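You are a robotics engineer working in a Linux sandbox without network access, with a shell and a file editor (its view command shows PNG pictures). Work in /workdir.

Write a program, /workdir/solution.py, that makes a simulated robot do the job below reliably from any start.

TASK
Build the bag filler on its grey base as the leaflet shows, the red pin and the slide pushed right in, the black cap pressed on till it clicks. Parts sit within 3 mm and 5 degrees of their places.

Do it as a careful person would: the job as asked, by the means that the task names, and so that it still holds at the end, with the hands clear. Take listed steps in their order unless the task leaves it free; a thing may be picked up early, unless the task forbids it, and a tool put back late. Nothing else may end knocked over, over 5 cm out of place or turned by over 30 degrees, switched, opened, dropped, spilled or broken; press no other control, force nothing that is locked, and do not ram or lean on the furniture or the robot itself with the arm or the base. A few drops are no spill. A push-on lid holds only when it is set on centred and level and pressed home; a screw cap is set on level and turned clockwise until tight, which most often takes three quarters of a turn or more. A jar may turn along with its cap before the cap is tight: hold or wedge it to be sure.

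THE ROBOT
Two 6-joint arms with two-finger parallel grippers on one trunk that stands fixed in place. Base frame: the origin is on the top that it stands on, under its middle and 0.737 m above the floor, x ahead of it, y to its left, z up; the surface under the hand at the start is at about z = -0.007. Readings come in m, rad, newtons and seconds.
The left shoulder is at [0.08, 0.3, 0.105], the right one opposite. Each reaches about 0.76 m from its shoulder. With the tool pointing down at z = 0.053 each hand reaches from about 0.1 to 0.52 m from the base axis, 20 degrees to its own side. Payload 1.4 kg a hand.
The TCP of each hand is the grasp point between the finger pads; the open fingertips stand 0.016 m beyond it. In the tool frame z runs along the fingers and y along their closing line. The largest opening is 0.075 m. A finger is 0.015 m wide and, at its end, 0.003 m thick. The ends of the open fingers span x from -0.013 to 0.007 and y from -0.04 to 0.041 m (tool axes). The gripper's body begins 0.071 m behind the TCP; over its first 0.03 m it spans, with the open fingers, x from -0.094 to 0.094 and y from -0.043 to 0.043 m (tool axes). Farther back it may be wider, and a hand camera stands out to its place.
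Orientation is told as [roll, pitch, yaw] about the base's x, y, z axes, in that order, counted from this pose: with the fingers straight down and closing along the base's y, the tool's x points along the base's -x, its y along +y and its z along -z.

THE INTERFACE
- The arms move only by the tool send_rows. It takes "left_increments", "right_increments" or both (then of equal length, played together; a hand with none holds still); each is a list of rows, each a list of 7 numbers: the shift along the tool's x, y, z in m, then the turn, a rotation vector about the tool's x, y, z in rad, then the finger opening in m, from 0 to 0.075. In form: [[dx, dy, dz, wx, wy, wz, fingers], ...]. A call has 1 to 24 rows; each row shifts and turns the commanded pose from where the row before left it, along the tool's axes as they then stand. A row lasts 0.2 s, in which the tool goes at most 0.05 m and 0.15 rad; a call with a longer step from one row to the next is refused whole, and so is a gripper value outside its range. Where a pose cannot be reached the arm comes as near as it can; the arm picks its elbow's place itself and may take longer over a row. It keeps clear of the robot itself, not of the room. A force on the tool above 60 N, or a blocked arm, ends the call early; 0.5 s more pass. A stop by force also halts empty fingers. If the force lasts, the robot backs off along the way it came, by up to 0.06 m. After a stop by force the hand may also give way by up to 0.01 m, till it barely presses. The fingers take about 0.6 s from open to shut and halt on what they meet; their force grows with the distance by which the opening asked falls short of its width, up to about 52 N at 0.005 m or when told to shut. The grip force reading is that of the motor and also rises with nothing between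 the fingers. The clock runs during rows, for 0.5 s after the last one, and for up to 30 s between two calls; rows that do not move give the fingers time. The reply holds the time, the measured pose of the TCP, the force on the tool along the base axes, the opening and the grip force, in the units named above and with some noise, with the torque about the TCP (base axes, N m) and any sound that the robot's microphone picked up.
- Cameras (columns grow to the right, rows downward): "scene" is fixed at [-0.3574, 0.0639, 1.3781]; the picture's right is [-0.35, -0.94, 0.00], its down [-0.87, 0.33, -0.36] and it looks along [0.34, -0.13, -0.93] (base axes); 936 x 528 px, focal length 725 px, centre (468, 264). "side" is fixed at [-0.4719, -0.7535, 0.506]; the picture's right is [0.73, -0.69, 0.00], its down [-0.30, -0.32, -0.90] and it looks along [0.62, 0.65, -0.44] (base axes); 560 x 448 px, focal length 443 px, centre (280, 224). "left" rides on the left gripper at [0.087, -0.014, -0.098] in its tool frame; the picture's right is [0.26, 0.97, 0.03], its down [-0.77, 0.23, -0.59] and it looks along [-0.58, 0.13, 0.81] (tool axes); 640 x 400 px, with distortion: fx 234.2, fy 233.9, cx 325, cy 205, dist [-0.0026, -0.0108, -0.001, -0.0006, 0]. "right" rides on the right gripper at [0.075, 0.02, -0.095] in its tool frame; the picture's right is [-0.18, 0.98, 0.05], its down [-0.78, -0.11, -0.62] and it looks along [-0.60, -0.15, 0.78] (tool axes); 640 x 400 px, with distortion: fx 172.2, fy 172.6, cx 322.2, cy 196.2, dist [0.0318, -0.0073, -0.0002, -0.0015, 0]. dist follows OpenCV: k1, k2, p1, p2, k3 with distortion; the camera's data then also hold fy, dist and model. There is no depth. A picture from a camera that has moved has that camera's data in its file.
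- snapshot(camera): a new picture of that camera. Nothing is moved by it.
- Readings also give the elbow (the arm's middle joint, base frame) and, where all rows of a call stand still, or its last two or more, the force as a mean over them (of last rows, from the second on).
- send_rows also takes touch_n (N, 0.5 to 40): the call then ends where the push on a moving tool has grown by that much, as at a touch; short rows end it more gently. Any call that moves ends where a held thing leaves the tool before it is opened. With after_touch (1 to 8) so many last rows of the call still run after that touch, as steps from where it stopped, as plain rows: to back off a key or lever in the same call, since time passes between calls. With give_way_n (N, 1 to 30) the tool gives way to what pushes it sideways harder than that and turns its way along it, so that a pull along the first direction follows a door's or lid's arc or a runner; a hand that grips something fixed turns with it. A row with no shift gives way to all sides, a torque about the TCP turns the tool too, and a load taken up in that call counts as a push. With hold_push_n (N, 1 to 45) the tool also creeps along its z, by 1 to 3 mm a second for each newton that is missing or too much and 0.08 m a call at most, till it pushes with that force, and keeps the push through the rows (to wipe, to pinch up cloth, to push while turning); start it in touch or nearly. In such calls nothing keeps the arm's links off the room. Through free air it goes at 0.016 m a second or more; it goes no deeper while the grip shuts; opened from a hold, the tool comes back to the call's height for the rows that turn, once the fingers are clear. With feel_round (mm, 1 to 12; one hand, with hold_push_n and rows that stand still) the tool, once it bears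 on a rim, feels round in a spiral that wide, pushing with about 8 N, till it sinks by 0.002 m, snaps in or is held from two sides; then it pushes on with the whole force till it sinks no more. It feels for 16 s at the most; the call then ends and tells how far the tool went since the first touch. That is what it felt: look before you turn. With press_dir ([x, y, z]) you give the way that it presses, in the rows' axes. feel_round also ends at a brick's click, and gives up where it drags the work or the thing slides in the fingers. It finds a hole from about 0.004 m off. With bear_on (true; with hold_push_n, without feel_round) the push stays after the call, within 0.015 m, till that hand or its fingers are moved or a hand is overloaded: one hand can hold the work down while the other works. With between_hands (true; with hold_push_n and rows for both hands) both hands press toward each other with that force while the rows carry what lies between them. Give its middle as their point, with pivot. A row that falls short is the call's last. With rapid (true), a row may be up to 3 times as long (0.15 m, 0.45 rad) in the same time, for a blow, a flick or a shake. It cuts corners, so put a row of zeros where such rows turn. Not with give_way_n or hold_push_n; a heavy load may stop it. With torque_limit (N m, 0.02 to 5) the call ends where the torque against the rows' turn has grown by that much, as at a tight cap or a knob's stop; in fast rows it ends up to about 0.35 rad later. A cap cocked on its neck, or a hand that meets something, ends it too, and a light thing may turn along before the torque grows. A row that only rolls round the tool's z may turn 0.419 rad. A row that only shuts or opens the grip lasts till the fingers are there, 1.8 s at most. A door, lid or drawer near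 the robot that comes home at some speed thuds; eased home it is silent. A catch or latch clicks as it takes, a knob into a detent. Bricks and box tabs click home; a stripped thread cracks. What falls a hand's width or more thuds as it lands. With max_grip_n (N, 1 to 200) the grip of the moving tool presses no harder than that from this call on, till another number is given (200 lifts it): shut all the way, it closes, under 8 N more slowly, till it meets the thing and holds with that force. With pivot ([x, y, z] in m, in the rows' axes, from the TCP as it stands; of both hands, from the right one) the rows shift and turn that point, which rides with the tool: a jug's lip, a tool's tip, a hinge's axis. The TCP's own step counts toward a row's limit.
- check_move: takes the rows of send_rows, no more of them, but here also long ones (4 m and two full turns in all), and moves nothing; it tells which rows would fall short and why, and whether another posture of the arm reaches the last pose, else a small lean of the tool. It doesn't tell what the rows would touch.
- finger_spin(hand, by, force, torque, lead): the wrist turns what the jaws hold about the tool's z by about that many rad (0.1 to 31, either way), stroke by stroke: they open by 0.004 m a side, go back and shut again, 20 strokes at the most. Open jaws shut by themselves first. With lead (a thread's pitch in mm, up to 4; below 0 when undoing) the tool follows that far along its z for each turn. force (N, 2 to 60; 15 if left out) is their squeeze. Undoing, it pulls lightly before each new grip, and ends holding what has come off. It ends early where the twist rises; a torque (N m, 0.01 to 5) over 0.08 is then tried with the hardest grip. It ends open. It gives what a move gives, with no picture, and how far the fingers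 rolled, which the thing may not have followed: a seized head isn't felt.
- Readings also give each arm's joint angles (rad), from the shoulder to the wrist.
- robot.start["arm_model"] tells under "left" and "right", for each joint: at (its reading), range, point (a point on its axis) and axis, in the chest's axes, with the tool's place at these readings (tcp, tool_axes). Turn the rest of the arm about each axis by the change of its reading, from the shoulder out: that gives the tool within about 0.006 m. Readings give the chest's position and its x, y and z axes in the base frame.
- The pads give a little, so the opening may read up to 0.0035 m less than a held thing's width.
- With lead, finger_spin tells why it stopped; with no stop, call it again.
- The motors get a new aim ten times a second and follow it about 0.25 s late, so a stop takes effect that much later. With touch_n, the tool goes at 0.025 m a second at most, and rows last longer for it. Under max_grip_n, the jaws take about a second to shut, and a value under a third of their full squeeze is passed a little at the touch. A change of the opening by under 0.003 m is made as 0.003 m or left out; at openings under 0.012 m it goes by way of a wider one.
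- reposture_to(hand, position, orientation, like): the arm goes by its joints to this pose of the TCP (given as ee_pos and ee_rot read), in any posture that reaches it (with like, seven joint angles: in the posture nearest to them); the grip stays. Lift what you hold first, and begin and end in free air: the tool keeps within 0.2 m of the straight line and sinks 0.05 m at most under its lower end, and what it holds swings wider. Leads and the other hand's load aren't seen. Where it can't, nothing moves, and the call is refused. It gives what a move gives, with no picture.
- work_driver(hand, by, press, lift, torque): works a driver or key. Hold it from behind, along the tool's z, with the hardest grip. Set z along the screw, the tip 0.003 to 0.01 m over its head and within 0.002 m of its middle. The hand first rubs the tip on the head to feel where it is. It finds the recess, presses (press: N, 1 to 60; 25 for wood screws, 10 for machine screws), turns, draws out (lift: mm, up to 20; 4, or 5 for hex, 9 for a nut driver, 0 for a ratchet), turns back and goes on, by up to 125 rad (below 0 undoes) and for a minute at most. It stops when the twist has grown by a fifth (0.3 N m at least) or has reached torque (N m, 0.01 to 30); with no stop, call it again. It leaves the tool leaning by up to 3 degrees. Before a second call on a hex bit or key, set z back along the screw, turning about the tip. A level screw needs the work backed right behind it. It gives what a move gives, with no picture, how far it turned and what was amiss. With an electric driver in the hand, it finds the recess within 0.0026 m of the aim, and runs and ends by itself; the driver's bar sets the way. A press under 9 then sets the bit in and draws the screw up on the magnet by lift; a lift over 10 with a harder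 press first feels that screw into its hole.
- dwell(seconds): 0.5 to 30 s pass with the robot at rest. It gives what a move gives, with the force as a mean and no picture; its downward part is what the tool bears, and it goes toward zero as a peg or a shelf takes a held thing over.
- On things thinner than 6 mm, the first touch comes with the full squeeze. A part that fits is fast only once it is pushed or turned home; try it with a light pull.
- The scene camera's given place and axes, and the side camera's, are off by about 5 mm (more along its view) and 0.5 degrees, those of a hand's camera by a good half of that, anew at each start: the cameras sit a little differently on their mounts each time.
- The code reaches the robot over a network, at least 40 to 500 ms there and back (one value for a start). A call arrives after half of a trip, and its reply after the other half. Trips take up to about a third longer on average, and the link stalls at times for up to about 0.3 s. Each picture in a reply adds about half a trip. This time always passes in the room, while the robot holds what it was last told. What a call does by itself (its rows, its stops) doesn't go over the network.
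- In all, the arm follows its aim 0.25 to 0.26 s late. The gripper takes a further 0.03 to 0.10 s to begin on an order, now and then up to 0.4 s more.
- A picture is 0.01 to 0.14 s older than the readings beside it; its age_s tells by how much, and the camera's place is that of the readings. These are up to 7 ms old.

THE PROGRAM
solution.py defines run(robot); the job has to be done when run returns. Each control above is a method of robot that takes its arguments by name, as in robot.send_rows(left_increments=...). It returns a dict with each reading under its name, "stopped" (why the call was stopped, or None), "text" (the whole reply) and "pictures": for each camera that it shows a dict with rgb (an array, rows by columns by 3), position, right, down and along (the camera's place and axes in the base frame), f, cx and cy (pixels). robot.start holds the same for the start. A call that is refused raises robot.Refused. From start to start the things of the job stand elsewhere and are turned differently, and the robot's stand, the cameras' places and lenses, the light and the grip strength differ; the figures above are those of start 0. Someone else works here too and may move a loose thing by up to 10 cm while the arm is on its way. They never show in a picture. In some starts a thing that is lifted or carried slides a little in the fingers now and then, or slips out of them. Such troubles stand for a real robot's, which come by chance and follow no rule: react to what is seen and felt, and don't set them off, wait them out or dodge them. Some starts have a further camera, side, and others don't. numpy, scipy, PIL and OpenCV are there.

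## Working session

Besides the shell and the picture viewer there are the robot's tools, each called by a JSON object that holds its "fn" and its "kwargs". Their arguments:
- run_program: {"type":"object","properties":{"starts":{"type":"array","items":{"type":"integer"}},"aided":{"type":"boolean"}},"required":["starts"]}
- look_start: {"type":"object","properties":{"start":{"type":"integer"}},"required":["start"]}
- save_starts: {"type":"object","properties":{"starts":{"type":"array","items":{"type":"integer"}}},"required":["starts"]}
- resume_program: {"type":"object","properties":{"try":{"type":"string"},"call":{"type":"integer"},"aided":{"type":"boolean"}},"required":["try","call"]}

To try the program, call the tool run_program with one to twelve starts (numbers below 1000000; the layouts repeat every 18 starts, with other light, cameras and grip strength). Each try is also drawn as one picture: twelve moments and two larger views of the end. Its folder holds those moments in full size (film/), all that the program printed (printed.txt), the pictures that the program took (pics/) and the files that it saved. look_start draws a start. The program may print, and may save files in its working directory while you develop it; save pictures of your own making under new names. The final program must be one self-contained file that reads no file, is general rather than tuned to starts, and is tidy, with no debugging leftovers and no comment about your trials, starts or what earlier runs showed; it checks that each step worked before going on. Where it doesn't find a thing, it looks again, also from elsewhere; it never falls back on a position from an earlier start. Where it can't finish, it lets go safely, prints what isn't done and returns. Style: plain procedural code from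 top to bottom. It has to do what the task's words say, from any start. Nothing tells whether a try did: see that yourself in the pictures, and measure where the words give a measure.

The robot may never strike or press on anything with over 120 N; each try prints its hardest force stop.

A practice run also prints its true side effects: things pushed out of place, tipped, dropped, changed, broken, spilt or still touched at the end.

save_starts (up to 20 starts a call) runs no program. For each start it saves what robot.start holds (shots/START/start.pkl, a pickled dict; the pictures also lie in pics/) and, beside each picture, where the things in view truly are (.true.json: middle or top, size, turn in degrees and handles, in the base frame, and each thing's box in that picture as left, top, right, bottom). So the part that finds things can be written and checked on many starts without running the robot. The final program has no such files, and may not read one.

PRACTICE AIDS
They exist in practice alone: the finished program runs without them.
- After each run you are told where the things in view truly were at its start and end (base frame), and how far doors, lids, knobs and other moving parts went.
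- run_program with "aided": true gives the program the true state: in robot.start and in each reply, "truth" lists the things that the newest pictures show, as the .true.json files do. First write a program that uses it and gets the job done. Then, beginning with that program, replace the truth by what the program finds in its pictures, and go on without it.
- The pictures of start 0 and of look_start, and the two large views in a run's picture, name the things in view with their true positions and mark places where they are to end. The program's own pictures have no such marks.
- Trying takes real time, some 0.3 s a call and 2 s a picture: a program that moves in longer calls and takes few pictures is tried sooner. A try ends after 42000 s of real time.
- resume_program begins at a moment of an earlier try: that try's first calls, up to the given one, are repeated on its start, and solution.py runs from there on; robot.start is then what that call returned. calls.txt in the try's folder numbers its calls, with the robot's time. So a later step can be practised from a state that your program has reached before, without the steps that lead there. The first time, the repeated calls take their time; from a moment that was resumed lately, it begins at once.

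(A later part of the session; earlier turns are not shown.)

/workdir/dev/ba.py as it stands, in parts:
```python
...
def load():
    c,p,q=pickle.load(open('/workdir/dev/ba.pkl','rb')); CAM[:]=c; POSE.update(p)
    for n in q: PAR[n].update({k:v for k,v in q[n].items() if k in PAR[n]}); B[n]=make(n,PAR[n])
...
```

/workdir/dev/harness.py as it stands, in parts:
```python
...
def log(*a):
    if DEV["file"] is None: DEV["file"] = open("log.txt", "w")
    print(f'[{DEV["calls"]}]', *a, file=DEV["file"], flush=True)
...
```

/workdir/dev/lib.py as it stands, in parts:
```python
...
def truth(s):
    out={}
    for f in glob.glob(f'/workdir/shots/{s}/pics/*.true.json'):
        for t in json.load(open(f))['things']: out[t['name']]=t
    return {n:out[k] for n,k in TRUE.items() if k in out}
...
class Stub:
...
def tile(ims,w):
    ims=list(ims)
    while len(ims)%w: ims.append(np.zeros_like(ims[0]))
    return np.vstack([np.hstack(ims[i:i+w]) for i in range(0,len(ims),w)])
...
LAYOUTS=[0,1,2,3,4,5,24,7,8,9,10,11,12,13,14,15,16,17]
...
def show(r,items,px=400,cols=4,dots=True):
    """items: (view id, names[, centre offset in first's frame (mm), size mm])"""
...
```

```bash
cd /workdir; cut -c1-190 runs/015_start3/log.txt | grep -v "^\[[0-9]*\]  see .* base+* " | head -220
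```

```text
[8] left [-0.1 -0.0 0.0 -0.2 1.1 -0.0] -3.9141254344599403
[15] right [0.2 0.2 -0.1 -0.0 -1.8 -0.5] -5.276074941130785
[16] == checkpoint cal 25s
[18]  see l18 dish 76 77 moved [-2.3 -2.9 -0.2 -0.1 -0.1 -0.2] err [1.6 -0.0 -1.6] yaw -0.1 tilt 0.1/0
[18] dish left cost 1.0820834742740648 spot False grip [0.0 0.0 23.0] [0.0 0.0 -1.0] [0.0 1.0 0.0]
[21]  see l21 dish 75 moved [-0.4 -0.1 -0.1 0.1 -0.0 -0.2] err [1.2 -0.1 -1.7] yaw -0.3 tilt 0.1/0
[23]  see l23 dish 71 moved [-0.3 0.1 0.1 0.0 -0.0 0.0] err [0.9 0.1 -1.6] yaw -0.3 tilt 0.1/0
[27]  see l27 dish 70 70 72 72 moved [0.1 -0.7 1.1 1.3 -0.3 -0.5] err [1.0 0.5 0.9] yaw -0.8 tilt 1.9/1
[27] picked 55.199999999999996
[30]  see l30 dish 78 78 78 49 moved [0.3 -0.2 -0.6 0.4 -0.4 0.2] err [1.1 0.0 1.4] yaw -1.0 tilt 6.5/6
[35]  see r35,l33 dish 64/71 66/75 55/46 55/46 moved [-1.2 0.2 0.8 0.8 -0.3 -0.2] err [1.7 -1.5 -1.6] yaw -0.6 tilt 0.6/2
[40]  hover [2.6 1.4 11.9 3.0 -2.9 -0.3]
[41]  touch [3.3 2.1 3.7 3.5 -3.4 -0.1]
[42]  drag  [-0.1 -0.8 2.7 3.1 -3.0 -0.1]
[43]  erect [0.5 -1.4 0.8 -0.2 -0.2 0.1]
[44]  push  [1.2 -0.8 0.8 0.2 -0.5 0.0] [-0.4, 0.3, 0.9]
[45]  relax [1.5 -0.8 0.5 0.1 -0.7 0.1]
[50]  see r49,l50 dish 68/75 69/75 moved [0.7 0.1 -0.5 0.6 1.1 0.1] err [1.7 -1.7 -0.4] yaw -0.4 tilt 1.4/0
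[50] let go [1.0 -0.6 -0.1 -0.9 -0.1 0.4] [0.6 1.1]
[50] == checkpoint dish 95s
[52]  see l52 column 64 64 moved [10.7 2.3 0.2 -0.0 0.0 1.0] err [3.8 1.7 -0.8] yaw 0.7 tilt 0.0/0
[52] column right cost 2.3580115364525 spot False grip [118.6 -0.0 65.9] [-0.0 0.9 -0.4] [-1.0 -0.0 0.0]
[56]  see r56 column 51 moved [0.4 -2.0 -0.0 -0.1 0.0 0.5] err [4.2 -0.1 -0.9] yaw 1.2 tilt 0.2/0
[60]  see r60 column 53 moved [-0.6 0.2 0.1 -0.0 0.0 0.2] err [3.6 0.1 -0.7] yaw 1.4 tilt 0.2/0
[69]  see r69 column 56 57 45 33 moved [0.2 -2.1 0.3 -0.7 0.0 -0.1] err [2.4 -0.3 2.0] yaw 0.8 tilt 0.8/1
[69] picked 19.8
[71]  see r71 column 76 77 58 50 moved [5.0 -1.6 0.5 -0.6 -2.1 -0.5] err [4.3 -5.3 1.4] yaw -0.1 tilt 7.3/7
[76]  see l76,r74 column 72/73 72/74 72/73 57/50 moved [-3.4 1.3 -0.9 0.2 1.0 0.1] err [3.3 -5.5 0.6] yaw 0.1 tilt 1.7/1
[83]  hover [-0.6 3.5 51.5 4.3 3.8 -0.1]
[84]  touch [-5.3 5.6 50.7 4.6 5.1 -0.1]
[85]  drag  [3.4 2.3 46.8 4.2 3.4 -0.1]
[86]  erect [4.5 1.6 43.0 -0.6 -0.7 -0.4]
[87]  push  [4.5 3.0 14.9 -0.1 -0.3 -0.4] [0.7, 7.2, 1.9]
[88]  push  [3.7 2.2 1.1 0.0 -0.3 -0.1] [-1.8, -2.1, -0.1]
[89]  push  [3.9 2.0 0.7 0.0 -0.3 -0.0] [0.2, 3.9, 3.6]
[90]  relax [4.0 2.6 1.9 0.2 -0.2 -0.2]
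[95]  see l94,r95 column 68/76 68/76 moved [-1.3 2.2 -0.3 0.1 0.5 -1.4] err [2.3 -3.5 -0.6] yaw -1.4 tilt 0.7/0
[95] let go [-0.3 0.5 1.0 -0.2 0.3 -1.2] [1.1 0.6]
[95] == checkpoint column 191s
[97]  see l97 pin 67 65 moved [9.4 -0.8 -0.6 0.0 0.0 0.1] err [10.6 2.5 -1.8] yaw 0.4 tilt 90.0/90
[97] pin left cost 2.4236744483111665 spot False grip [2.3 0.0 9.1] [-0.0 0.8 0.6] [-1.0 -0.0 -0.0]
[100]  see l100 pin 61 moved [-0.3 -0.6 0.4 0.0 0.1 -0.0] err [10.4 1.9 -1.5] yaw 0.4 tilt 90.1/90
[102]  see l102 pin 63 moved [-0.8 -0.8 0.6 0.0 0.1 -0.2] err [9.5 1.0 -0.9] yaw 0.2 tilt 90.2/90
[106]  see l106 pin 76 76 68 37 moved [2.2 0.2 -0.6 0.2 1.4 -1.2] err [11.3 -1.5 -1.0] yaw -0.8 tilt 92.3/89
[106] picked 16.400000000000002
[108]  see l108 pin 69 69 64 35 moved [0.7 -0.2 -0.2 0.0 -0.1 -0.7] err [10.6 -4.8 1.1] yaw 0.4 tilt 84.9/96
[113]  see r113,l111 pin 58/45 61/49 49/26 0/26 moved [-1.3 -0.1 -1.4 -0.1 -0.8 -0.1] err [7.2 -4.6 -3.1] yaw -3.0 tilt 90.3/90
[117]  hover [-0.0 -44.6 -0.8 -0.2 0.0 0.1]
[118]  touch [1.6 -34.8 -0.1 0.3 -0.1 -0.0]
[119]  push  [0.6 -19.7 -0.5 -0.0 -0.2 -0.1] [1.1, -0.8, -0.1]
[120]  relax [0.4 -19.0 -0.7 -0.0 -0.2 -0.1]
[125]  see r124,l125 pin 42/37 75/66 moved [-6.3 -0.6 -11.0 -2.6 -15.7 4.5] err [1.9 -2.8 -0.0] yaw 5.6 tilt 75.1/107
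[125] let go [2.5 -26.8 -12.7 15.6 -0.1 4.2] [29.9 2.3]
[129]  see r129 pin 57 moved [-0.0 0.1 -0.7 -4.0 -1.0 -1.5] err [6.8 -2.9 -0.4] yaw 4.6 tilt 74.1/107
[133]  press right 1.275764620286078 [0.0 -0.6 0.8] [-32.1 -0.3 -13.7 -0.1 -0.0 -0.1]
[134]     0 [-19.1 4.9 -10.7 -0.3 3.0 2.1] [-5.7, 0.0, -2.3]
[135]     5.0 [8.5 -5.9 1.2 -0.3 -0.7 -1.2] [-3.7, 2.2, -0.6]
[137] clicked False
[139]  see l138,r139 pin 0/49 0/62 moved [6.8 3.5 -4.6 -2.0 -12.0 -8.6] err [9.4 -2.8 0.8] yaw -8.5 tilt 78.6/93
[139] pressed [-4.5 6.2 -4.5 12.1 0.0 -8.7] [8.5 7.6]
[139] == checkpoint pin 301s
[141]  see l141 head 71 72 moved [1.8 -0.7 0.1 0.1 0.1 -0.6] err [4.4 -0.2 -0.6] yaw -0.4 tilt 0.2/0
[141] head left cost 2.5888094681247855 spot False grip [32.9 0.0 60.6] [-0.0 0.5 -0.8] [-1.0 -0.0 0.0]
[145]  see l145 head 70 moved [-0.1 -1.1 0.0 0.1 0.1 -0.1] err [4.2 -1.2 -0.6] yaw -0.5 tilt 0.2/0
[149]  see l149 head 68 moved [0.1 0.7 0.1 0.0 0.0 0.1] err [4.4 -0.6 -0.6] yaw -0.4 tilt 0.3/0
[157]  see l157 head 68 67 67 24 moved [2.0 0.0 -0.2 0.3 -1.8 0.4] err [4.3 -2.0 1.1] yaw -1.0 tilt 1.3/1
[157] picked 30.4
[159]  see l159 head 67 67 68 27 moved [0.0 0.0 0.0 0.0 -0.0 0.0] err [3.6 -1.1 2.6] yaw 0.2 tilt 6.0/6
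[165]  see r165,l163 head 70/66 70/65 69/66 26/24 moved [-0.0 -0.4 -1.1 0.4 0.1 0.1] err [3.2 0.9 -0.1] yaw -0.5 tilt 1.7/1
[170]  hover [0.8 -0.4 58.2 -4.3 4.1 -0.1]
[171]  touch [2.6 4.0 53.9 -2.6 3.7 0.2]
[172]  drag  [-1.3 -3.7 49.2 -4.5 4.5 0.3]
[173]  erect [0.7 -1.7 41.0 -0.3 -0.1 0.5]
[174]  push  [3.0 -0.6 8.2 -0.4 -0.2 0.2] [0.7, -0.5, -9.2]
[175]  push  [3.4 -0.1 1.9 0.4 -0.5 0.3] [1.6, -0.2, -4.1]
[176]  push  [3.3 -0.2 1.6 0.5 -0.4 0.1] [3.2, -1.4, 0.8]
[177]  push  [3.3 -1.4 0.8 0.1 -0.5 0.0] [2.9, -1.5, 2.3]
[178]  relax [3.4 -0.2 2.0 0.7 -0.5 0.2]
[183]  see r182,l183 head 67/70 68/69 moved [0.3 0.6 -0.8 1.5 0.7 0.4] err [2.2 -0.9 -0.9] yaw -0.1 tilt 1.1/1
[183] let go [-0.1 -0.5 0.8 0.2 0.8 1.2] [1.0 0.6]
[183] == checkpoint head 391s
[185]  see l185 cap 77 78 moved [1.4 2.9 -0.4 0.0 -0.0 -0.0] err [-1.7 2.3 -2.1] yaw 0.4 tilt 0.0/0
[185] cap left cost 1.6432074961724705 spot False grip [4.9 0.0 19.0] [0.4 0.0 -0.9] [0.0 1.0 0.0]
[189]  see l189 cap 70 moved [4.3 2.0 -0.1 -0.0 0.1 0.0] err [2.7 4.2 -2.3] yaw -44.6 tilt 0.1/0
[191]  see l191 cap 67 moved [0.9 0.2 -0.1 0.0 0.0 -0.0] err [3.6 4.4 -2.3] yaw -44.7 tilt 0.1/0
[197]  see l197 cap 67 67 67 31 moved [-0.2 0.1 0.3 -1.0 1.6 -0.0] err [4.0 3.5 -1.0] yaw 44.4 tilt 2.7/1
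[197] picked 26.0
[199]  see l199 cap 71 71 69 37 moved [0.8 -0.2 -0.3 0.3 0.1 0.0] err [7.3 -1.1 -2.1] yaw -31.1 tilt 7.4/10
[205]  see r205,l203 cap 73/68 76/66 46/38 54/41 moved [-2.7 1.4 2.2 0.4 0.9 -0.0] err [4.3 0.6 -1.0] yaw -30.5 tilt 2.2/1
[209]  hover [2.4 1.1 13.6 -4.3 4.4 0.2]
[210]  touch [3.9 3.4 9.8 -3.2 4.1 -0.1]
[211]  drag  [-0.2 -1.8 6.5 -4.6 4.6 -0.2]
[212]  erect [-0.9 -0.6 3.8 1.0 -0.2 0.1]
[213]  push  [1.0 -0.1 3.8 1.1 -0.3 -0.0] [2.0, -0.9, 4.3]
[214]  push  [0.7 -0.6 3.3 0.7 -0.2 -0.0] [0.0, 0.8, 4.2]
[215]  push  [1.0 -1.2 3.1 0.9 -0.3 -0.1] [3.0, -1.0, 7.7]
[216]  push  [0.6 -1.4 1.7 0.4 -0.1 -0.1] [-0.3, -1.0, 11.7]
[217]  relax [0.7 -0.8 3.5 0.7 -0.3 -0.3]
[222]  see r221,l222 cap 70/65 71/58 moved [0.6 0.0 -1.2 -0.3 2.0 -0.0] err [3.9 -0.6 -1.5] yaw -31.4 tilt 2.0/1
[222] let go [0.3 -0.2 2.8 -1.1 -0.9 -0.2] [3.1 0.4]
[226]  see l226 cap 67 moved [0.1 -0.0 -0.1 0.4 0.2 -0.1] err [3.7 -0.6 -1.5] yaw -31.4 tilt 2.3/1
[229]  press left 3.7201123750625005 [0.5 0.0 0.8] [0.5 -0.7 7.7 0.0 -0.1 -0.2]
[230]     0 [0.3 -1.1 3.0 -0.2 -0.2 0.2] [1.8, -0.1, 2.6]
[231]     8.0 [-0.5 -0.3 1.3 -0.2 -0.6 -0.0] [1.9, -0.5, 9.4]
[232]     16.0 [-1.9 0.5 -0.6 0.3 0.2 0.1] [1.0, -1.0, 15.3]
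[233]     24.0 [-3.6 0.9 -6.3 0.8 1.4 -0.1] [1.0, -0.2, 21.4]
[234]     send_rows {} heard: snap
[234]     32.0 [-4.1 1.7 -9.4 1.0 1.7 0.2] [2.4, -0.9, 28.9]
[235]     40.0 [-4.1 2.7 -10.6 1.2 1.9 0.1] [4.1, -3.0, 38.7]
[236]     send_rows {} stopped in row 6 (left hand): the arm was blocked (hand on something outside); the commanded pose is now the measured one
[236]     48.0 [10.1 -6.7 0.4 -1.6 -2.1 0.1] [-0.4, 0.2, 4.5]
[238] clicked False
[240]  see l239,r240 cap 72/0 72/0 moved [1.6 -1.5 -0.2 0.4 -0.1 -0.0] err [4.6 0.3 -3.3] yaw -30.4 tilt 1.0/1
[240] pressed [1.3 1.7 -0.2 0.0 0.4 0.0] [0.3 2.1]
[240] == checkpoint cap 519s
[242]  see r242 spout 70 72 moved [0.5 0.6 0.7 0.0 0.2 -0.0] err [-1.4 0.2 -1.1] yaw 1.5 tilt 0.2/0
[242] spout left cost 1.1966872277396532 spot False grip [12.7 -0.0 52.2] [-0.3 -0.0 -1.0] [0.0 -1.0 0.0]
[246]  see l246 spout 69 moved [1.6 -0.1 0.5 0.0 0.1 0.0] err [0.2 0.0 -0.6] yaw 16.5 tilt 0.3/0
[248]  see l248 spout 66 moved [0.7 -0.0 0.3 0.1 0.1 -0.0] err [1.0 -0.0 -0.3] yaw 16.5 tilt 0.4/0
[254]  see l254 spout 59 59 59 25 moved [-0.3 -0.2 1.2 -0.3 0.4 0.0] err [0.3 -0.9 2.8] yaw 16.3 tilt 1.2/1
[254] picked 52.699999999999996
[256]  see l256 spout 62 62 62 28 moved [-1.5 0.5 0.0 0.4 0.1 0.0] err [4.1 2.4 1.0] yaw 14.1 tilt 5.9/7
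[261]  see r261,l259 spout 68/63 70/62 65/62 34/27 moved [-0.1 -0.0 0.1 -0.3 0.1 0.0] err [2.3 0.9 0.5] yaw 13.8 tilt 0.8/1
[266]  hover [0.8 0.6 38.2 1.9 -2.1 0.1]
[267]  touch [2.1 1.5 32.9 2.3 -2.1 -0.1]
[268]  drag  [0.5 -0.9 29.4 2.1 -2.0 -0.2]
[269]  erect [0.0 -1.2 25.8 -0.3 0.0 0.2]
[270]  push  [1.2 0.5 1.1 0.2 -0.2 -0.2] [3.2, -2.3, 2.6]
[271]  push  [0.8 -0.1 0.9 0.2 0.1 -0.2] [1.1, -1.0, 3.4]
[272]  relax [0.2 -0.2 1.6 0.1 0.2 -0.2]
[277]  see r276,l277 spout 69/70 69/69 moved [-0.3 0.4 -0.9 0.1 -0.0 -0.1] err [1.3 -0.6 0.1] yaw 13.5 tilt 1.4/1
[277] let go [-0.8 -0.5 0.1 0.1 0.4 -0.1] [0.3 0.9]
[277] == checkpoint spout 608s
[279]  see r279 slide 66 64 moved [-3.2 -6.1 0.2 0.0 0.0 -1.8] err [0.9 -3.8 -0.9] yaw 0.2 tilt 0.0/0
[279] slide right cost 2.0724412169920177 spot False grip [17.5 -51.0 36.0] [-0.5 -0.0 -0.8] [0.0 -1.0 0.0]
[283]  see r283 slide 66 moved [-0.2 0.7 0.1 -0.1 0.1 -0.1] err [0.7 -3.1 -0.7] yaw 0.0 tilt 0.1/0
[286]  see r286 slide 67 moved [0.3 -0.1 -0.0 -0.1 0.0 -0.1] err [1.0 -3.1 -0.7] yaw -0.1 tilt 0.1/0
[291]  see r291 slide 73 73 73 32 moved [0.1 -0.8 0.4 -0.0 -0.0 -0.0] err [0.8 -4.9 0.0] yaw -1.2 tilt 0.1/0
[291] picked 10.9
[293]  see r293 slide 73 73 73 38 moved [0.2 0.2 -0.1 0.2 -0.0 0.1] err [2.3 -1.4 0.8] yaw 0.0 tilt 8.7/8
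[298]  see l298,r296 slide 73/70 74/70 58/67 36/44 moved [0.3 -0.4 -0.0 -0.8 -0.0 -0.3] err [1.7 -2.1 -1.9] yaw -1.4 tilt 1.0/0
[303]  unsteady [-2.8 -5.4 29.1 0.1 4.1 0.1]
[308]  see l308,r306 slide 73/72 73/72 72/72 42/33 moved [-0.1 -0.2 0.2 0.1 -0.2 -0.1] err [1.1 -1.8 -3.0] yaw -0.7 tilt 0.7/0
[312]  hover [3.1 -5.1 27.8 0.1 -3.8 -0.0]
[313]  touch [1.4 -3.7 17.6 0.0 -3.8 0.0]
[314]  drag  [1.0 -6.2 14.2 -0.6 -4.4 0.0]
[315]  erect [0.7 -7.7 2.6 -0.9 -0.7 0.1]
[316]  push  [-0.3 -4.7 1.1 0.1 0.3 -0.0] [1.9, 2.0, 1.5]
[317]  push  [0.3 -4.5 0.7 -0.1 -0.0 -0.0] [1.0, 2.1, 2.3]
[318]  relax [-0.2 -4.9 1.0 -0.2 -0.0 0.0]
[323]  see l322,r323 slide 74/72 74/72 moved [-0.1 0.5 -0.4 0.3 -0.1 -0.1] err [1.8 -2.3 -2.9] yaw -0.7 tilt 1.4/1
[323] let go [-0.9 -6.4 0.5 0.1 0.3 -0.1] [0.8 6.4]
[327]  see l327 slide 62 moved [-0.0 0.1 -0.1 0.2 0.0 0.2] err [1.5 -2.1 -3.5] yaw -0.5 tilt 1.7/1
[332]  press left 0.3297976236806631 [-0.0 0.1 1.0] [-12.5 2.2 -0.1 0.1 -0.0 -0.0]
[333]     0 [-2.4 -1.7 -0.7 -0.6 0.1 -0.2] [0.9, -0.6, -1.9]
[334]     3.0 [0.9 -2.0 2.3 -1.0 -0.4 0.1] [-1.3, -0.8, 1.0]
[336] clicked False
[338]  see l337,r338 slide 68/78 69/79 moved [0.4 0.0 1.2 1.1 -0.3 -0.9] err [2.5 -1.0 -2.8] yaw -0.8 tilt 2.2/1
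[338] pressed [-0.2 0.3 1.2 0.2 1.1 -0.8] [1.9 0.4]
[338] == checkpoint slide 741s
[340]  see l340 cover 55 61 moved [-7.1 -0.3 1.9 0.0 -0.1 -1.5] err [-1.7 3.7 -1.9] yaw -0.9 tilt 0.2/0
[340] cover left cost 1.7795738499731055 spot False grip [7.1 0.0 24.0] [-0.3 -0.3 -0.9] [0.8 -0.6 0.0]
[342]  see l342 cover 55 moved [1.0 -1.6 1.2 -0.5 -0.0 -0.3] err [-0.8 2.2 -0.7] yaw -1.1 tilt 0.6/0
[345]  see l345 cover 49 moved [0.0 -0.3 0.4 -0.2 0.1 -0.1] err [-0.7 2.0 -0.4] yaw -1.3 tilt 0.7/0
[350]  see l350 cover 63 63 51 22 moved [-0.2 0.1 1.3 0.9 0.8 0.5] err [-0.6 1.1 2.2] yaw -0.8 tilt 1.5/1
[350] picked 47.7
[352]  see l352 cover 64 64 64 29 moved [-0.1 -0.0 0.1 0.1 -0.1 0.0] err [3.7 -0.1 -2.2] yaw -0.3 tilt 7.3/7
[357]  see r357,l355 cover 54/61 56/60 54/61 47/20 moved [-0.0 0.4 -0.8 1.1 0.0 0.3] err [3.1 -0.9 -2.8] yaw -0.0 tilt 2.8/2
[364]  hover [0.4 -1.1 16.3 0.1 0.3 -0.2]
[365]  touch [0.3 0.3 6.6 0.1 -0.0 0.3]
[366]  push  [-0.1 0.6 2.6 0.6 -0.0 0.3] [2.4, -2.2, 4.0]
[367]  push  [-0.4 0.5 2.1 0.8 -0.1 0.1] [0.8, -0.2, 4.3]
[368]  push  [-1.2 1.2 1.2 0.8 0.3 0.2] [1.0, -0.6, 7.3]
[369]  push  [-1.6 1.1 0.2 0.6 0.5 -0.1] [-0.5, -0.9, 9.7]
[370]  relax [-1.5 1.7 1.8 0.9 0.2 -0.0]
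[375]  see r374,l375 cover 61/57 63/57 moved [-0.8 0.6 0.0 1.2 0.3 0.5] err [3.0 -0.7 -3.2] yaw 0.5 tilt 2.3/1
[375] let go [-1.4 0.8 1.8 0.6 1.3 0.6] [2.9 1.6]
[375] == checkpoint cover 841s
[377]  see r377 hopper 69 69 moved [5.8 -6.3 -0.2 0.1 -0.0 -0.0] err [1.9 -5.2 -3.6] yaw -0.7 tilt 0.1/0
[377] hopper right cost 1.2800021939874902 spot False grip [48.9 46.6 66.2] [-0.0 0.6 -0.8] [-1.0 -0.0 0.0]
[381]  see r381 hopper 56 moved [-0.6 0.6 0.0 0.0 -0.0 0.0] err [1.2 -4.1 -3.6] yaw -30.7 tilt 0.2/0
[385]  see r385 hopper 56 moved [0.1 -0.6 -0.0 -0.0 -0.0 0.0] err [1.3 -4.7 -3.7] yaw -30.6 tilt 0.2/0
[391]  see r391 hopper 63 64 62 24 moved [0.8 -1.2 -1.1 0.0 1.8 -0.6] err [2.7 -5.1 -3.2] yaw -30.2 tilt 2.2/1
[391] picked 2.8
[393]  see r393 hopper 69 68 68 26 moved [-0.6 -0.3 -0.4 -0.2 0.2 0.1] err [4.6 0.2 -2.2] yaw 15.6 tilt 9.6/11
[399]  see l399,r397 hopper 65/57 66/58 65/57 32/27 moved [0.7 -0.0 1.2 0.6 -0.8 0.3] err [3.9 -1.3 -3.2] yaw 15.6 tilt 2.1/2
[404]  hover [-1.7 1.5 22.8 2.2 2.3 -0.0]
[405]  touch [-0.4 1.1 14.8 2.1 2.3 0.1]
[406]  drag  [3.6 -2.5 8.8 1.4 1.3 0.2]
[407]  erect [3.9 -2.9 1.8 -0.8 -0.9 0.2]
[408]  push  [1.0 -0.2 1.8 0.2 0.2 0.2] [1.6, 1.0, 3.6]
[409]  push  [3.2 -0.9 0.6 0.1 -0.3 -0.1] [0.5, 1.1, 2.2]
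[410]  relax [2.7 -1.4 1.2 0.1 -0.2 -0.0]
[415]  see l414,r415 hopper 67/59 67/59 moved [0.1 1.7 -6.2 -0.2 1.5 0.0] err [2.8 -2.3 -3.0] yaw 15.8 tilt 2.2/1
[415] let go [1.3 -1.1 1.0 -1.3 -0.4 -0.1] [2.2 1.7]
[415] == checkpoint hopper 942s
[417]  see r417 lid 74 75 moved [1.6 -1.6 -0.3 0.0 -0.1 -0.0] err [0.2 -5.1 -3.6] yaw -0.3 tilt 0.1/0
[417] lid right cost 2.5300819128105996 spot False grip [14.1 0.0 24.9] [0.6 0.0 -0.8] [0.0 1.0 0.0]
[422]  see r422 lid 65 moved [1.6 1.0 -0.1 0.1 -0.0 0.0] err [1.4 -4.6 -3.7] yaw 29.8 tilt 0.2/0
[425]  see r425 lid 63 moved [0.3 -0.1 -0.0 0.0 0.0 0.0] err [1.7 -4.7 -3.7] yaw 29.8 tilt 0.2/0
[433]  see r433 lid 60 60 58 15 moved [0.6 -0.5 0.2 0.1 -0.1 0.1] err [2.8 -4.6 -3.1] yaw 29.8 tilt 0.2/1
[433] picked 20.5
[435]  see r435 lid 59 59 59 26 moved [-0.2 0.0 0.1 0.1 0.3 0.0] err [4.3 -1.0 -2.1] yaw -14.7 tilt 6.7/6
[443]  see l443,r441 lid 64/66 63/66 64/66 41/31 moved [-0.4 -0.2 -0.3 -0.4 0.2 0.1] err [4.7 -2.3 -2.8] yaw -15.0 tilt 2.0/2
[447]  hover [-0.8 1.3 13.2 1.5 1.6 -0.3]
[448]  touch [0.2 0.5 1.2 1.3 1.2 0.2]
[449]  drag  [3.3 -1.3 -0.2 1.3 1.0 0.2]
[450]  erect [2.1 -0.6 -0.6 0.1 -0.2 0.2]
[451]  push  [0.9 0.2 0.1 0.4 -0.1 0.2] [3.9, 4.4, 4.6]
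[452]  relax [0.5 -0.3 -0.3 0.5 -0.2 0.2]
[457]  see l456,r457 lid 69/63 69/63 moved [-0.5 -1.7 -2.7 -0.4 -0.7 -0.0] err [3.8 -2.9 -3.0] yaw -15.3 tilt 1.3/1
[457] let go [1.2 -0.8 -0.2 1.0 -0.3 0.2] [1.1 1.4]
[457] == checkpoint lid 1043s
[459] end 1048s 107 pics
```

```bash
cd /workdir/dev; cat lib.py ed.py calls.py; python3 - <<'E'
import pickle,numpy as np
L=pickle.load(open('../runs/015_start3/log.pkl','rb'))
last=None
for c,n,kw,r in L:
    if n=='snapshot' and r.get('truth'):
        ts=r['truth']['things'] if isinstance(r['truth'],dict) else r['truth']
        for t in ts:
            if t['name']=='filler base':
                k=(tuple(t['centre']),t['yaw'])
                if k!=last: print(c,k)
                last=k
E
```

```text
import pickle,json,glob,os,sys,time
ORDER=open('/workdir/dev/order.txt').read().split()
for f in ORDER: exec(compile(open(f'/workdir/dev/{f}.py').read(),f,'exec'))
np.set_printoptions(precision=2,suppress=True,linewidth=200)
TRUE={'base':'filler base','dish':'spill dish','column':'filler column','pin':'red locking pin','head':'filler head','cap':'column cap','spout':'bag spout','slide':'portion slide','cover':'slide cover','hopper':'cracker hopper','lid':'hopper lid','board':'filler parts board','leaflet':'filler leaflet'}
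def truth(s):
    out={}
    for f in glob.glob(f'/workdir/shots/{s}/pics/*.true.json'):
        for t in json.load(open(f))['things']: out[t['name']]=t
    return {n:out[k] for n,k in TRUE.items() if k in out}
def true_pose(n,t):
    R=turn(2,np.radians(t['yaw']))
    if n=='pin': R=R@turn(0,-np.pi/2)
    return shift(t['centre'])@R@shift(-BODY[n]['middle'])
class Stub:
    def __init__(s,n): s.start=pickle.load(open(f'/workdir/shots/{n}/start.pkl','rb'))
STARTS=sorted(int(f.split('/')[-2]) for f in glob.glob('/workdir/shots/*/start.pkl'))
def tile(ims,w):
    ims=list(ims)
    while len(ims)%w: ims.append(np.zeros_like(ims[0]))
    return np.vstack([np.hstack(ims[i:i+w]) for i in range(0,len(ims),w)])
def draw(world,view,names,px=360,centre=None,size=None,label='',dots=True):
    cam=where(world,view['camera']); n=names[0]
    c=apply(where(world,n),BODY[n]['middle']) if centre is None else centre; size=size or BODY[n]['radius']*2.3+.01
    e=cam[:3,3]; z=unit(c-e); x=unit(np.cross(z,[0.001,0,1])); y=np.cross(z,x)
    a,b=np.meshgrid(*[np.linspace(-size/2,size/2,px)]*2)
    uv=project(view,apply(inv(cam),c+a[...,None]*x+b[...,None]*y)); im=sample(view['rgb'],uv)*in_picture(view,uv,0)[...,None]
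    im=((im.clip(0,255)/255)**0.65*255).astype('u1')[...,::-1].copy()
    for k,(n,o,P,T) in enumerate(edge_pieces(world,view,shapes_of([n for n in names if n in world['value']])) if dots else []):
        d=apply(where(world,n),P)-e; d=d/(d@z)[:,None]*np.linalg.norm(c-e)
        for u,v in zip(d@x,d@y): cv2.circle(im,(int(((u/size+.5)*(px-1))*16),int(((v/size+.5)*(px-1))*16)),12,[(255,0,255),(0,200,0),(0,120,255)][k%3],-1,cv2.LINE_AA,4)
    cv2.putText(im,str(label),(4,16),0,0.5,(0,0,0),3); cv2.putText(im,str(label),(4,16),0,0.5,(0,255,255),1)
    return im
U=np.array([1e3]*3+[57.3]*3)
LAYOUTS=[0,1,2,3,4,5,24,7,8,9,10,11,12,13,14,15,16,17]
def true_world(s):
    w=new_world(Stub(s)); T={}
    for k in STARTS:
        if k%18==s%18: T={**truth(k),**T}
    T.update(truth(s)); z=T['base']['foot_top_z'][0]; w['value']['table']=shift(0,0,z); d=spread(1,1,.3,.2,.2,1)
    for n,t in T.items():
        p=true_pose(n,t)
        if n=='column' and t['tilt']>45: p=shift(t['centre'])@turn(2,np.radians(t['yaw']))@turn(0,np.pi/2)@shift(-BODY[n]['middle'])
        if n in('board','leaflet'): p[2,3]=z
        believe(w,n,'table',shift(0,0,-z)@p,d)
    if 'board' not in T: believe(w,'board','table',shift(where(w,'pin')[:3,3]*[1,1,0])@turn(2,np.radians(T['pin']['yaw']))@shift(.0705,.126,0),d)
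    if 'leaflet' not in T: believe(w,'leaflet','table',shift(where(w,'base')[:3,3]*[1,1,0]+[.33,0,0])@turn(2,-1.62),d)
    return w
def plot(series,w=420,h=300,xl=None,yl=None,label=''):
    im=np.full((h,w,3),255,'u1'); A=np.vstack([np.c_[x,y] for x,y in series]); xl=xl or (A[:,0].min(),A[:,0].max()); yl=yl or (A[:,1].min(),A[:,1].max())
    P=lambda x,y:(int((np.clip(x,*xl)-xl[0])/(xl[1]-xl[0])*(w-20)+10),int(h-10-(np.clip(y,*yl)-yl[0])/(yl[1]-yl[0])*(h-20)))
    cv2.line(im,P(0,yl[0]),P(0,yl[1]),(200,)*3); cv2.line(im,P(xl[0],0),P(xl[1],0),(200,)*3); cv2.rectangle(im,(0,0),(w-1,h-1),(0,0,0))
    for k,(x,y) in enumerate(series):
        for a,b in zip(x,y): cv2.circle(im,P(a,b),2,[(200,0,0),(0,0,220),(0,150,0),(0,0,0)][k%4],-1)
    cv2.putText(im,f'{label} x{xl[0]:.2g}..{xl[1]:.2g} y{yl[0]:.2g}..{yl[1]:.2g}',(6,14),0,0.45,(0,0,0)); return im
def run_dir(r): return glob.glob(f'/workdir/runs/{r}*')[0]
def load_view(r,i):
    v=pickle.load(open(f'{run_dir(r)}/view_{i:04d}.pkl','rb')); v['rgb']=v['rgb'].astype('f4'); v['tone']=np.sqrt(cv2.GaussianBlur(v['rgb'],(0,0),0.6)+8)*8; return v
def load_fits(r):
    out=[]; f=open(f'{run_dir(r)}/fits.pkl','rb')
    while f.peek(1):
        i,names,m,b,a,T=pickle.load(f); b['cov']=b['cov'].astype(float); out.append(dict(id=i,names=names,match=m,before=b,after={**b,**a},truth=T))
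    return out
def show(r,items,px=400,cols=4,dots=True):
    """items: (view id, names[, centre offset in first's frame (mm), size mm])"""
    F=load_fits(r); ims=[]
    for it in items:
        f=[f for f in F if f['id']==it[0]][-1]; v=load_view(r,it[0]); w=f['after']; names=it[1].split('+')
        c,s=(apply(where(w,names[0]),np.array(it[2])*MM),it[3]*MM) if len(it)>2 else (None,None)
        for d in ([0,1] if dots==2 else [dots]): ims.append(draw(w,v,names,px,c,s,f"{it[0]} {f['match']:.2f}",d))
    cv2.imwrite('/workdir/v/a.png',tile(ims,cols))
def sub(f,*pairs):
    s=open(f).read()
    for a,b in zip(pairs[::2],pairs[1::2]):
        assert s.count(a)==1,(f,a,s.count(a)); s=s.replace(a,b)
    open(f,'w').write(s)
def cut(f,a,b,new):
    """replace from a up to (not including) b; b=None -> end"""
    s=open(f).read(); assert s.count(a)==1,(f,a,s.count(a)); i=s.index(a); j=len(s) if b is None else s.index(b,i+1)
    open(f,'w').write(s[:i]+new+s[j:])
from lib import *
r_,a,b=sys.argv[1],int(sys.argv[2]),int(sys.argv[3])
np.set_printoptions(formatter={'float':lambda x:f'{x:.1f}'})
for n,name,kw,r in pickle.load(open(run_dir(r_)+'/log.pkl','rb')):
    if a<=n<=b:
        if name=='snapshot': print(n,'snap',kw['camera']); continue
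        h='left' if 'left_increments' in kw else 'right'; rows=np.array(kw[h+'_increments'])
        print(n,h[0],len(rows),'jaw %.1f>%.1f'%(rows[-1,6]*1e3,r[h+'_opening']*1e3),np.array(r[h+'_ee_pos'])*1e3,np.degrees(r[h+'_ee_rot']),'F',np.array(r[h+'_wrist_force']),'j',np.degrees(joints_for(h,read_pose(r,h))).round().astype(int),r['stopped'] or '')
4 ((0.336, 0.051, 0.026), -99.0)
129 ((0.342, 0.065, 0.026), -94.0)
138 ((0.35, 0.065, 0.026), -98.0)
```

```bash
cd /workdir/dev; python3 calls.py 015 113 140; sed -n '/^\[11[0-9]\]/,/^\[141\]/p' ../runs/015_start3/log.txt | grep "base+" | cut -c1-200; cat > t.py <<'E'
from lib import *
show('015',[(111,'base+column+pin',(-55,5,34),110),(113,'base+column+pin',(-55,5,34),110),(124,'base+column+pin',(-55,5,34),110),(125,'base+column+pin',(-55,5,34),110),(129,'base+column+pin',(-55,5,34),110),(138,'base+column+pin',(-55,5,34),110),(139,'base+column+pin',(-55,5,34),110),(165,'base+column+pin',(-55,5,34),110)],400,4,False)
E
python3 t.py
```

```text
113 snap right
114 l 1 jaw 0.0>16.4 [301.5 112.4 39.4] [-26.2 -36.1 10.1] F [-0.8 -1.1 0.9] j [-35 -17  59   5   4 -35] 
115 l 8 jaw 0.0>16.4 [303.6 111.9 38.8] [-26.8 -36.2 10.2] F [-1.4 -0.2 -0.5] j [-35 -17  59   4   3 -35] 
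116 l 8 jaw 0.0>16.4 [301.7 112.9 38.3] [-26.2 -36.0 10.0] F [-1.1 1.3 -0.4] j [-35 -17  59   5   3 -35] 
117 l 8 jaw 0.0>16.4 [299.5 113.6 37.2] [-26.2 -35.7 9.9] F [-0.6 0.6 -0.4] j [-35 -17  59   5   3 -35] 
118 l 10 jaw 0.0>16.4 [308.8 110.6 37.8] [-26.5 -36.1 9.9] F [1.7 -1.0 0.0] j [-34 -15  58   4   3 -34] 
119 l 12 jaw 0.0>16.4 [323.9 109.3 37.3] [-26.4 -35.8 9.8] F [1.1 -0.8 -0.1] j [-32 -11  55   3   1 -33] 
120 l 6 jaw 0.0>16.4 [324.6 109.3 37.1] [-26.4 -35.8 9.8] F [-0.7 -0.1 -0.5] j [-32 -11  55   3   1 -33] 
121 l 2 jaw 0.0>16.4 [322.9 108.9 36.4] [-26.2 -35.6 9.5] F [0.3 0.3 0.0] j [-32 -11  55   3   1 -33] 
122 l 1 jaw 28.0>28.5 [322.8 109.0 36.3] [-26.1 -35.6 9.4] F [0.9 0.0 0.2] j [-32 -11  55   3   1 -33] 
123 l 3 jaw 28.0>28.5 [297.0 124.6 69.1] [-26.4 -36.0 9.5] F [0.8 -0.3 -2.1] j [-33 -23  55  15   1 -33] 
124 snap right
125 snap left
126 l 7 jaw 28.0>28.5 [226.3 298.8 248.8] [-0.5 -32.7 0.9] F [-0.7 -1.4 -1.7] j [  0 -34  11  80   0  -1] 
127 r 15 jaw 0.0>0.0 [278.1 114.6 18.6] [-52.3 -8.6 83.1] F [-0.4 -4.7 0.4] j [ 79  47 -13  42 -51  -7] 
128 r 1 jaw 0.0>0.0 [292.2 113.0 23.0] [-52.4 -9.2 81.6] F [-0.5 -2.8 -0.1] j [ 77  47 -14  42 -51  -7] 
129 snap right
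130 r 1 jaw 0.0>0.0 [306.8 120.3 20.7] [-52.8 -8.2 82.1] F [-2.2 -5.4 0.0] j [ 76  50 -18  42 -51 -10] 
131 r 8 jaw 0.0>0.0 [308.6 122.9 18.0] [-52.8 -8.5 82.1] F [-0.2 -1.0 0.3] j [ 76  50 -19  41 -51 -10] 
132 r 8 jaw 0.0>0.0 [306.6 122.3 18.3] [-52.4 -8.4 82.0] F [0.1 -0.7 -1.0] j [ 76  50 -19  42 -51 -10] 
133 r 8 jaw 0.0>0.0 [307.2 121.4 20.8] [-52.8 -8.6 82.0] F [-0.8 -1.4 -0.6] j [ 76  50 -18  42 -51 -10] 
134 r 12 jaw 0.0>0.0 [320.1 126.8 24.0] [-49.9 -8.1 83.8] F [-5.7 0.0 -2.3] j [ 74  50 -20  41 -48 -15] 
135 r 6 jaw 0.0>0.0 [348.1 116.0 35.7] [-53.6 -8.6 81.1] F [-3.7 2.2 -0.6] j [ 71  50 -21  40 -51 -16] 
136 r 6 jaw 0.0>0.0 [343.4 121.4 37.4] [-53.2 -9.2 81.7] F [0.3 1.7 -0.7] j [ 72  50 -21  40 -51 -16] 
137 r 2 jaw 0.0>0.0 [309.1 127.0 33.3] [-52.2 -8.8 82.5] F [0.3 1.6 -0.5] j [ 75  50 -21  44 -51 -11] 
138 snap left
139 snap right
140 l 5 jaw 75.0>75.0 [373.0 330.1 99.8] [-28.7 -12.0 19.7] F [-0.6 -1.7 0.2] j [ 20   7  16  55 -29   1] 
[111]  see l111 base++ 67 66 moved [-0.3 0.3 0.9 -0.0 0.0 0.0] err [1.3 -2.8 0.3] yaw -0.2 tilt 0.6/0
[113]  see r113 base++ 65 66 moved [-0.5 0.5 -1.0 0.1 0.1 -0.1] err [0.9 -2.4 -0.7] yaw -0.2 tilt 0.7/0
[125]  see r124 base++ 66 66 moved [-0.1 0.3 -0.1 0.0 0.0 -0.3] err [1.0 -2.1 -1.1] yaw -0.6 tilt 0.7/0
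[125]  see l125 base++ 71 71 moved [0.0 -0.0 0.2 0.0 0.0 -0.0] err [1.1 -2.2 -0.9] yaw -0.6 tilt 0.7/0
[129]  see r129 base++ 30 57 moved [10.3 13.0 -0.1 0.0 0.0 5.5] err [5.4 -3.1 -0.9] yaw -0.1 tilt 0.7/0
[139]  see l138 base++ 64 62 moved [1.3 0.0 0.5 -0.0 0.0 -0.5] err [-1.6 -3.1 -0.4] yaw 3.3 tilt 0.7/0
[139]  see r139 base++ 51 62 moved [3.7 1.9 0.1 -0.0 0.0 -4.2] err [2.2 -1.2 -0.2] yaw -0.9 tilt 0.7/0
```

View /workdir/v/a.png

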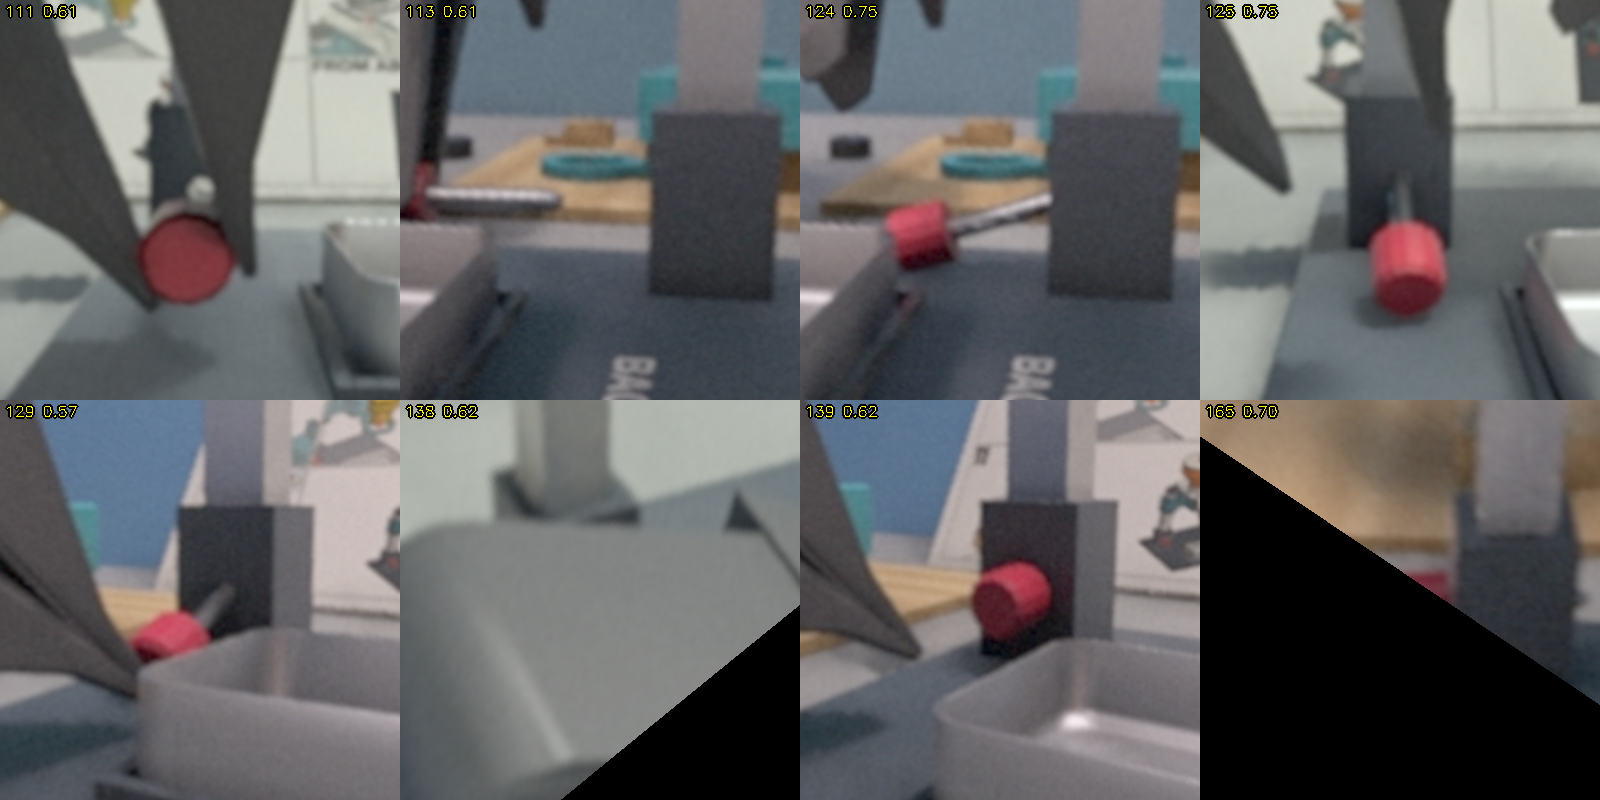

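```bash
cd /workdir/dev
cat > t.py <<'E'
from lib import *
ims=[]
for s in (0,2,5,9,11,13):
    im=Stub(s).start['pictures']['scene']['rgb'][...,::-1]
    ims.append(cv2.resize(im,(936,528)))
cv2.imwrite('../v/a.png',tile(ims,2))
for s in LAYOUTS:
    T=truth(s); print(s,Stub(s).start['pictures']['scene']['rgb'].shape[:2],' '.join(f"{n[:3]}({t['centre'][0]*100:.0f},{t['centre'][1]*100:.0f})" for n,t in T.items()))
E
python3 t.py
```

```text
0 (528, 936) bas(24,-12) dis(5,-15) col(5,14) pin(22,25) hea(34,19) cap(19,13) spo(-3,-45) sli(22,-29) cov(39,-2) hop(28,-45) lid(34,-29) boa(31,17) lea(54,-13)
1 (528, 936) bas(25,18) dis(39,22) col(32,66) pin(15,52) hea(26,43) cap(14,40) spo(4,11) sli(28,-2) cov(38,-4) hop(53,-11) lid(42,7) lea(57,27)
2 (528, 936) bas(34,8) dis(31,-23) col(50,42) pin(37,42) hea(38,28) cap(20,37) spo(17,-4) sli(16,-16) cov(46,-2) hop(46,-28) lid(35,-8) boa(46,33)
3 (528, 936) bas(34,5) dis(48,8) col(38,19) pin(34,40) hea(40,30) cap(26,39) spo(22,-7) sli(31,-23) cov(11,6) hop(54,-26) lid(45,-12) boa(43,31)
4 (528, 936) bas(34,33) dis(16,26) col(34,74) pin(29,66) hea(43,53) cap(8,60) spo(18,40) sli(31,11) cov(49,36) hop(49,1) lid(45,13)
5 (528, 936) bas(26,-3) dis(41,-13) col(56,22) pin(28,29) hea(36,20) cap(12,15) spo(6,-10) sli(22,-41) cov(21,-19) hop(43,-41) lid(38,-26) boa(37,21) lea(61,-8)
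24 (528, 936) bas(33,12) dis(21,-2) col(38,25) pin(26,44) hea(50,57) cap(26,28) spo(16,25) sli(37,-16) cov(46,14) hop(48,-22) lid(44,-4) boa(36,38)
7 (528, 936) bas(29,26) dis(45,23) col(42,33) pin(19,66) hea(36,61) cap(16,49) spo(16,18) sli(18,-8) cov(12,6) hop(35,-12) lid(34,9)
8 (528, 936) bas(27,-12) dis(42,-23) col(45,-4) pin(32,24) hea(35,14) cap(15,15) spo(8,-10) sli(12,-48) cov(19,-34) hop(34,-52) lid(38,-38) boa(39,14) lea(60,-19)
9 (528, 936) bas(24,31) dis(19,12) col(31,62) pin(17,63) hea(29,45) cap(7,51) spo(8,12) sli(17,2) cov(38,37) hop(40,-4) lid(37,16) lea(54,39)
10 (528, 936) bas(32,29) dis(46,30) col(49,60) pin(29,63) hea(39,48) cap(14,47) spo(13,20) sli(13,6) cov(33,3) hop(43,-9) lid(44,6)
11 (528, 936) bas(29,-7) dis(44,-1) col(11,18) pin(24,29) hea(48,42) cap(7,17) spo(43,-31) sli(26,-37) cov(16,-20) hop(57,-30) lid(44,-19) boa(33,22) lea(62,2)
12 (528, 936) bas(31,11) dis(13,-1) col(44,44) pin(27,44) hea(32,38) cap(18,19) spo(32,-11) sli(14,-17) cov(46,11) hop(53,-22) lid(45,-9) boa(37,36)
13 (528, 936) bas(34,6) dis(18,0) col(52,19) pin(32,37) hea(46,50) cap(20,22) spo(11,9) sli(23,-16) cov(47,2) hop(39,-24) lid(37,-10) boa(41,29)
14 (528, 936) bas(32,17) dis(23,-2) col(46,60) pin(28,48) hea(44,42) cap(17,42) spo(15,5) sli(16,-19) cov(46,18) hop(42,-22) lid(37,-8) boa(37,40)
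15 (528, 936) bas(30,3) dis(46,7) col(56,34) pin(16,33) hea(27,30) cap(9,14) spo(34,-9) sli(33,-29) cov(16,-13) hop(58,-20) lid(47,-10) boa(28,29)
16 (528, 936) bas(33,11) dis(16,0) col(38,54) pin(32,43) hea(39,34) cap(17,25) spo(28,-8) sli(28,-20) cov(47,5) hop(50,-24) lid(44,-10) boa(41,35)
17 (528, 936) bas(32,23) dis(13,15) col(36,39) pin(26,56) hea(42,60) cap(14,41) spo(36,-3) sli(13,-1) cov(46,23) hop(55,-6) lid(46,10)
```

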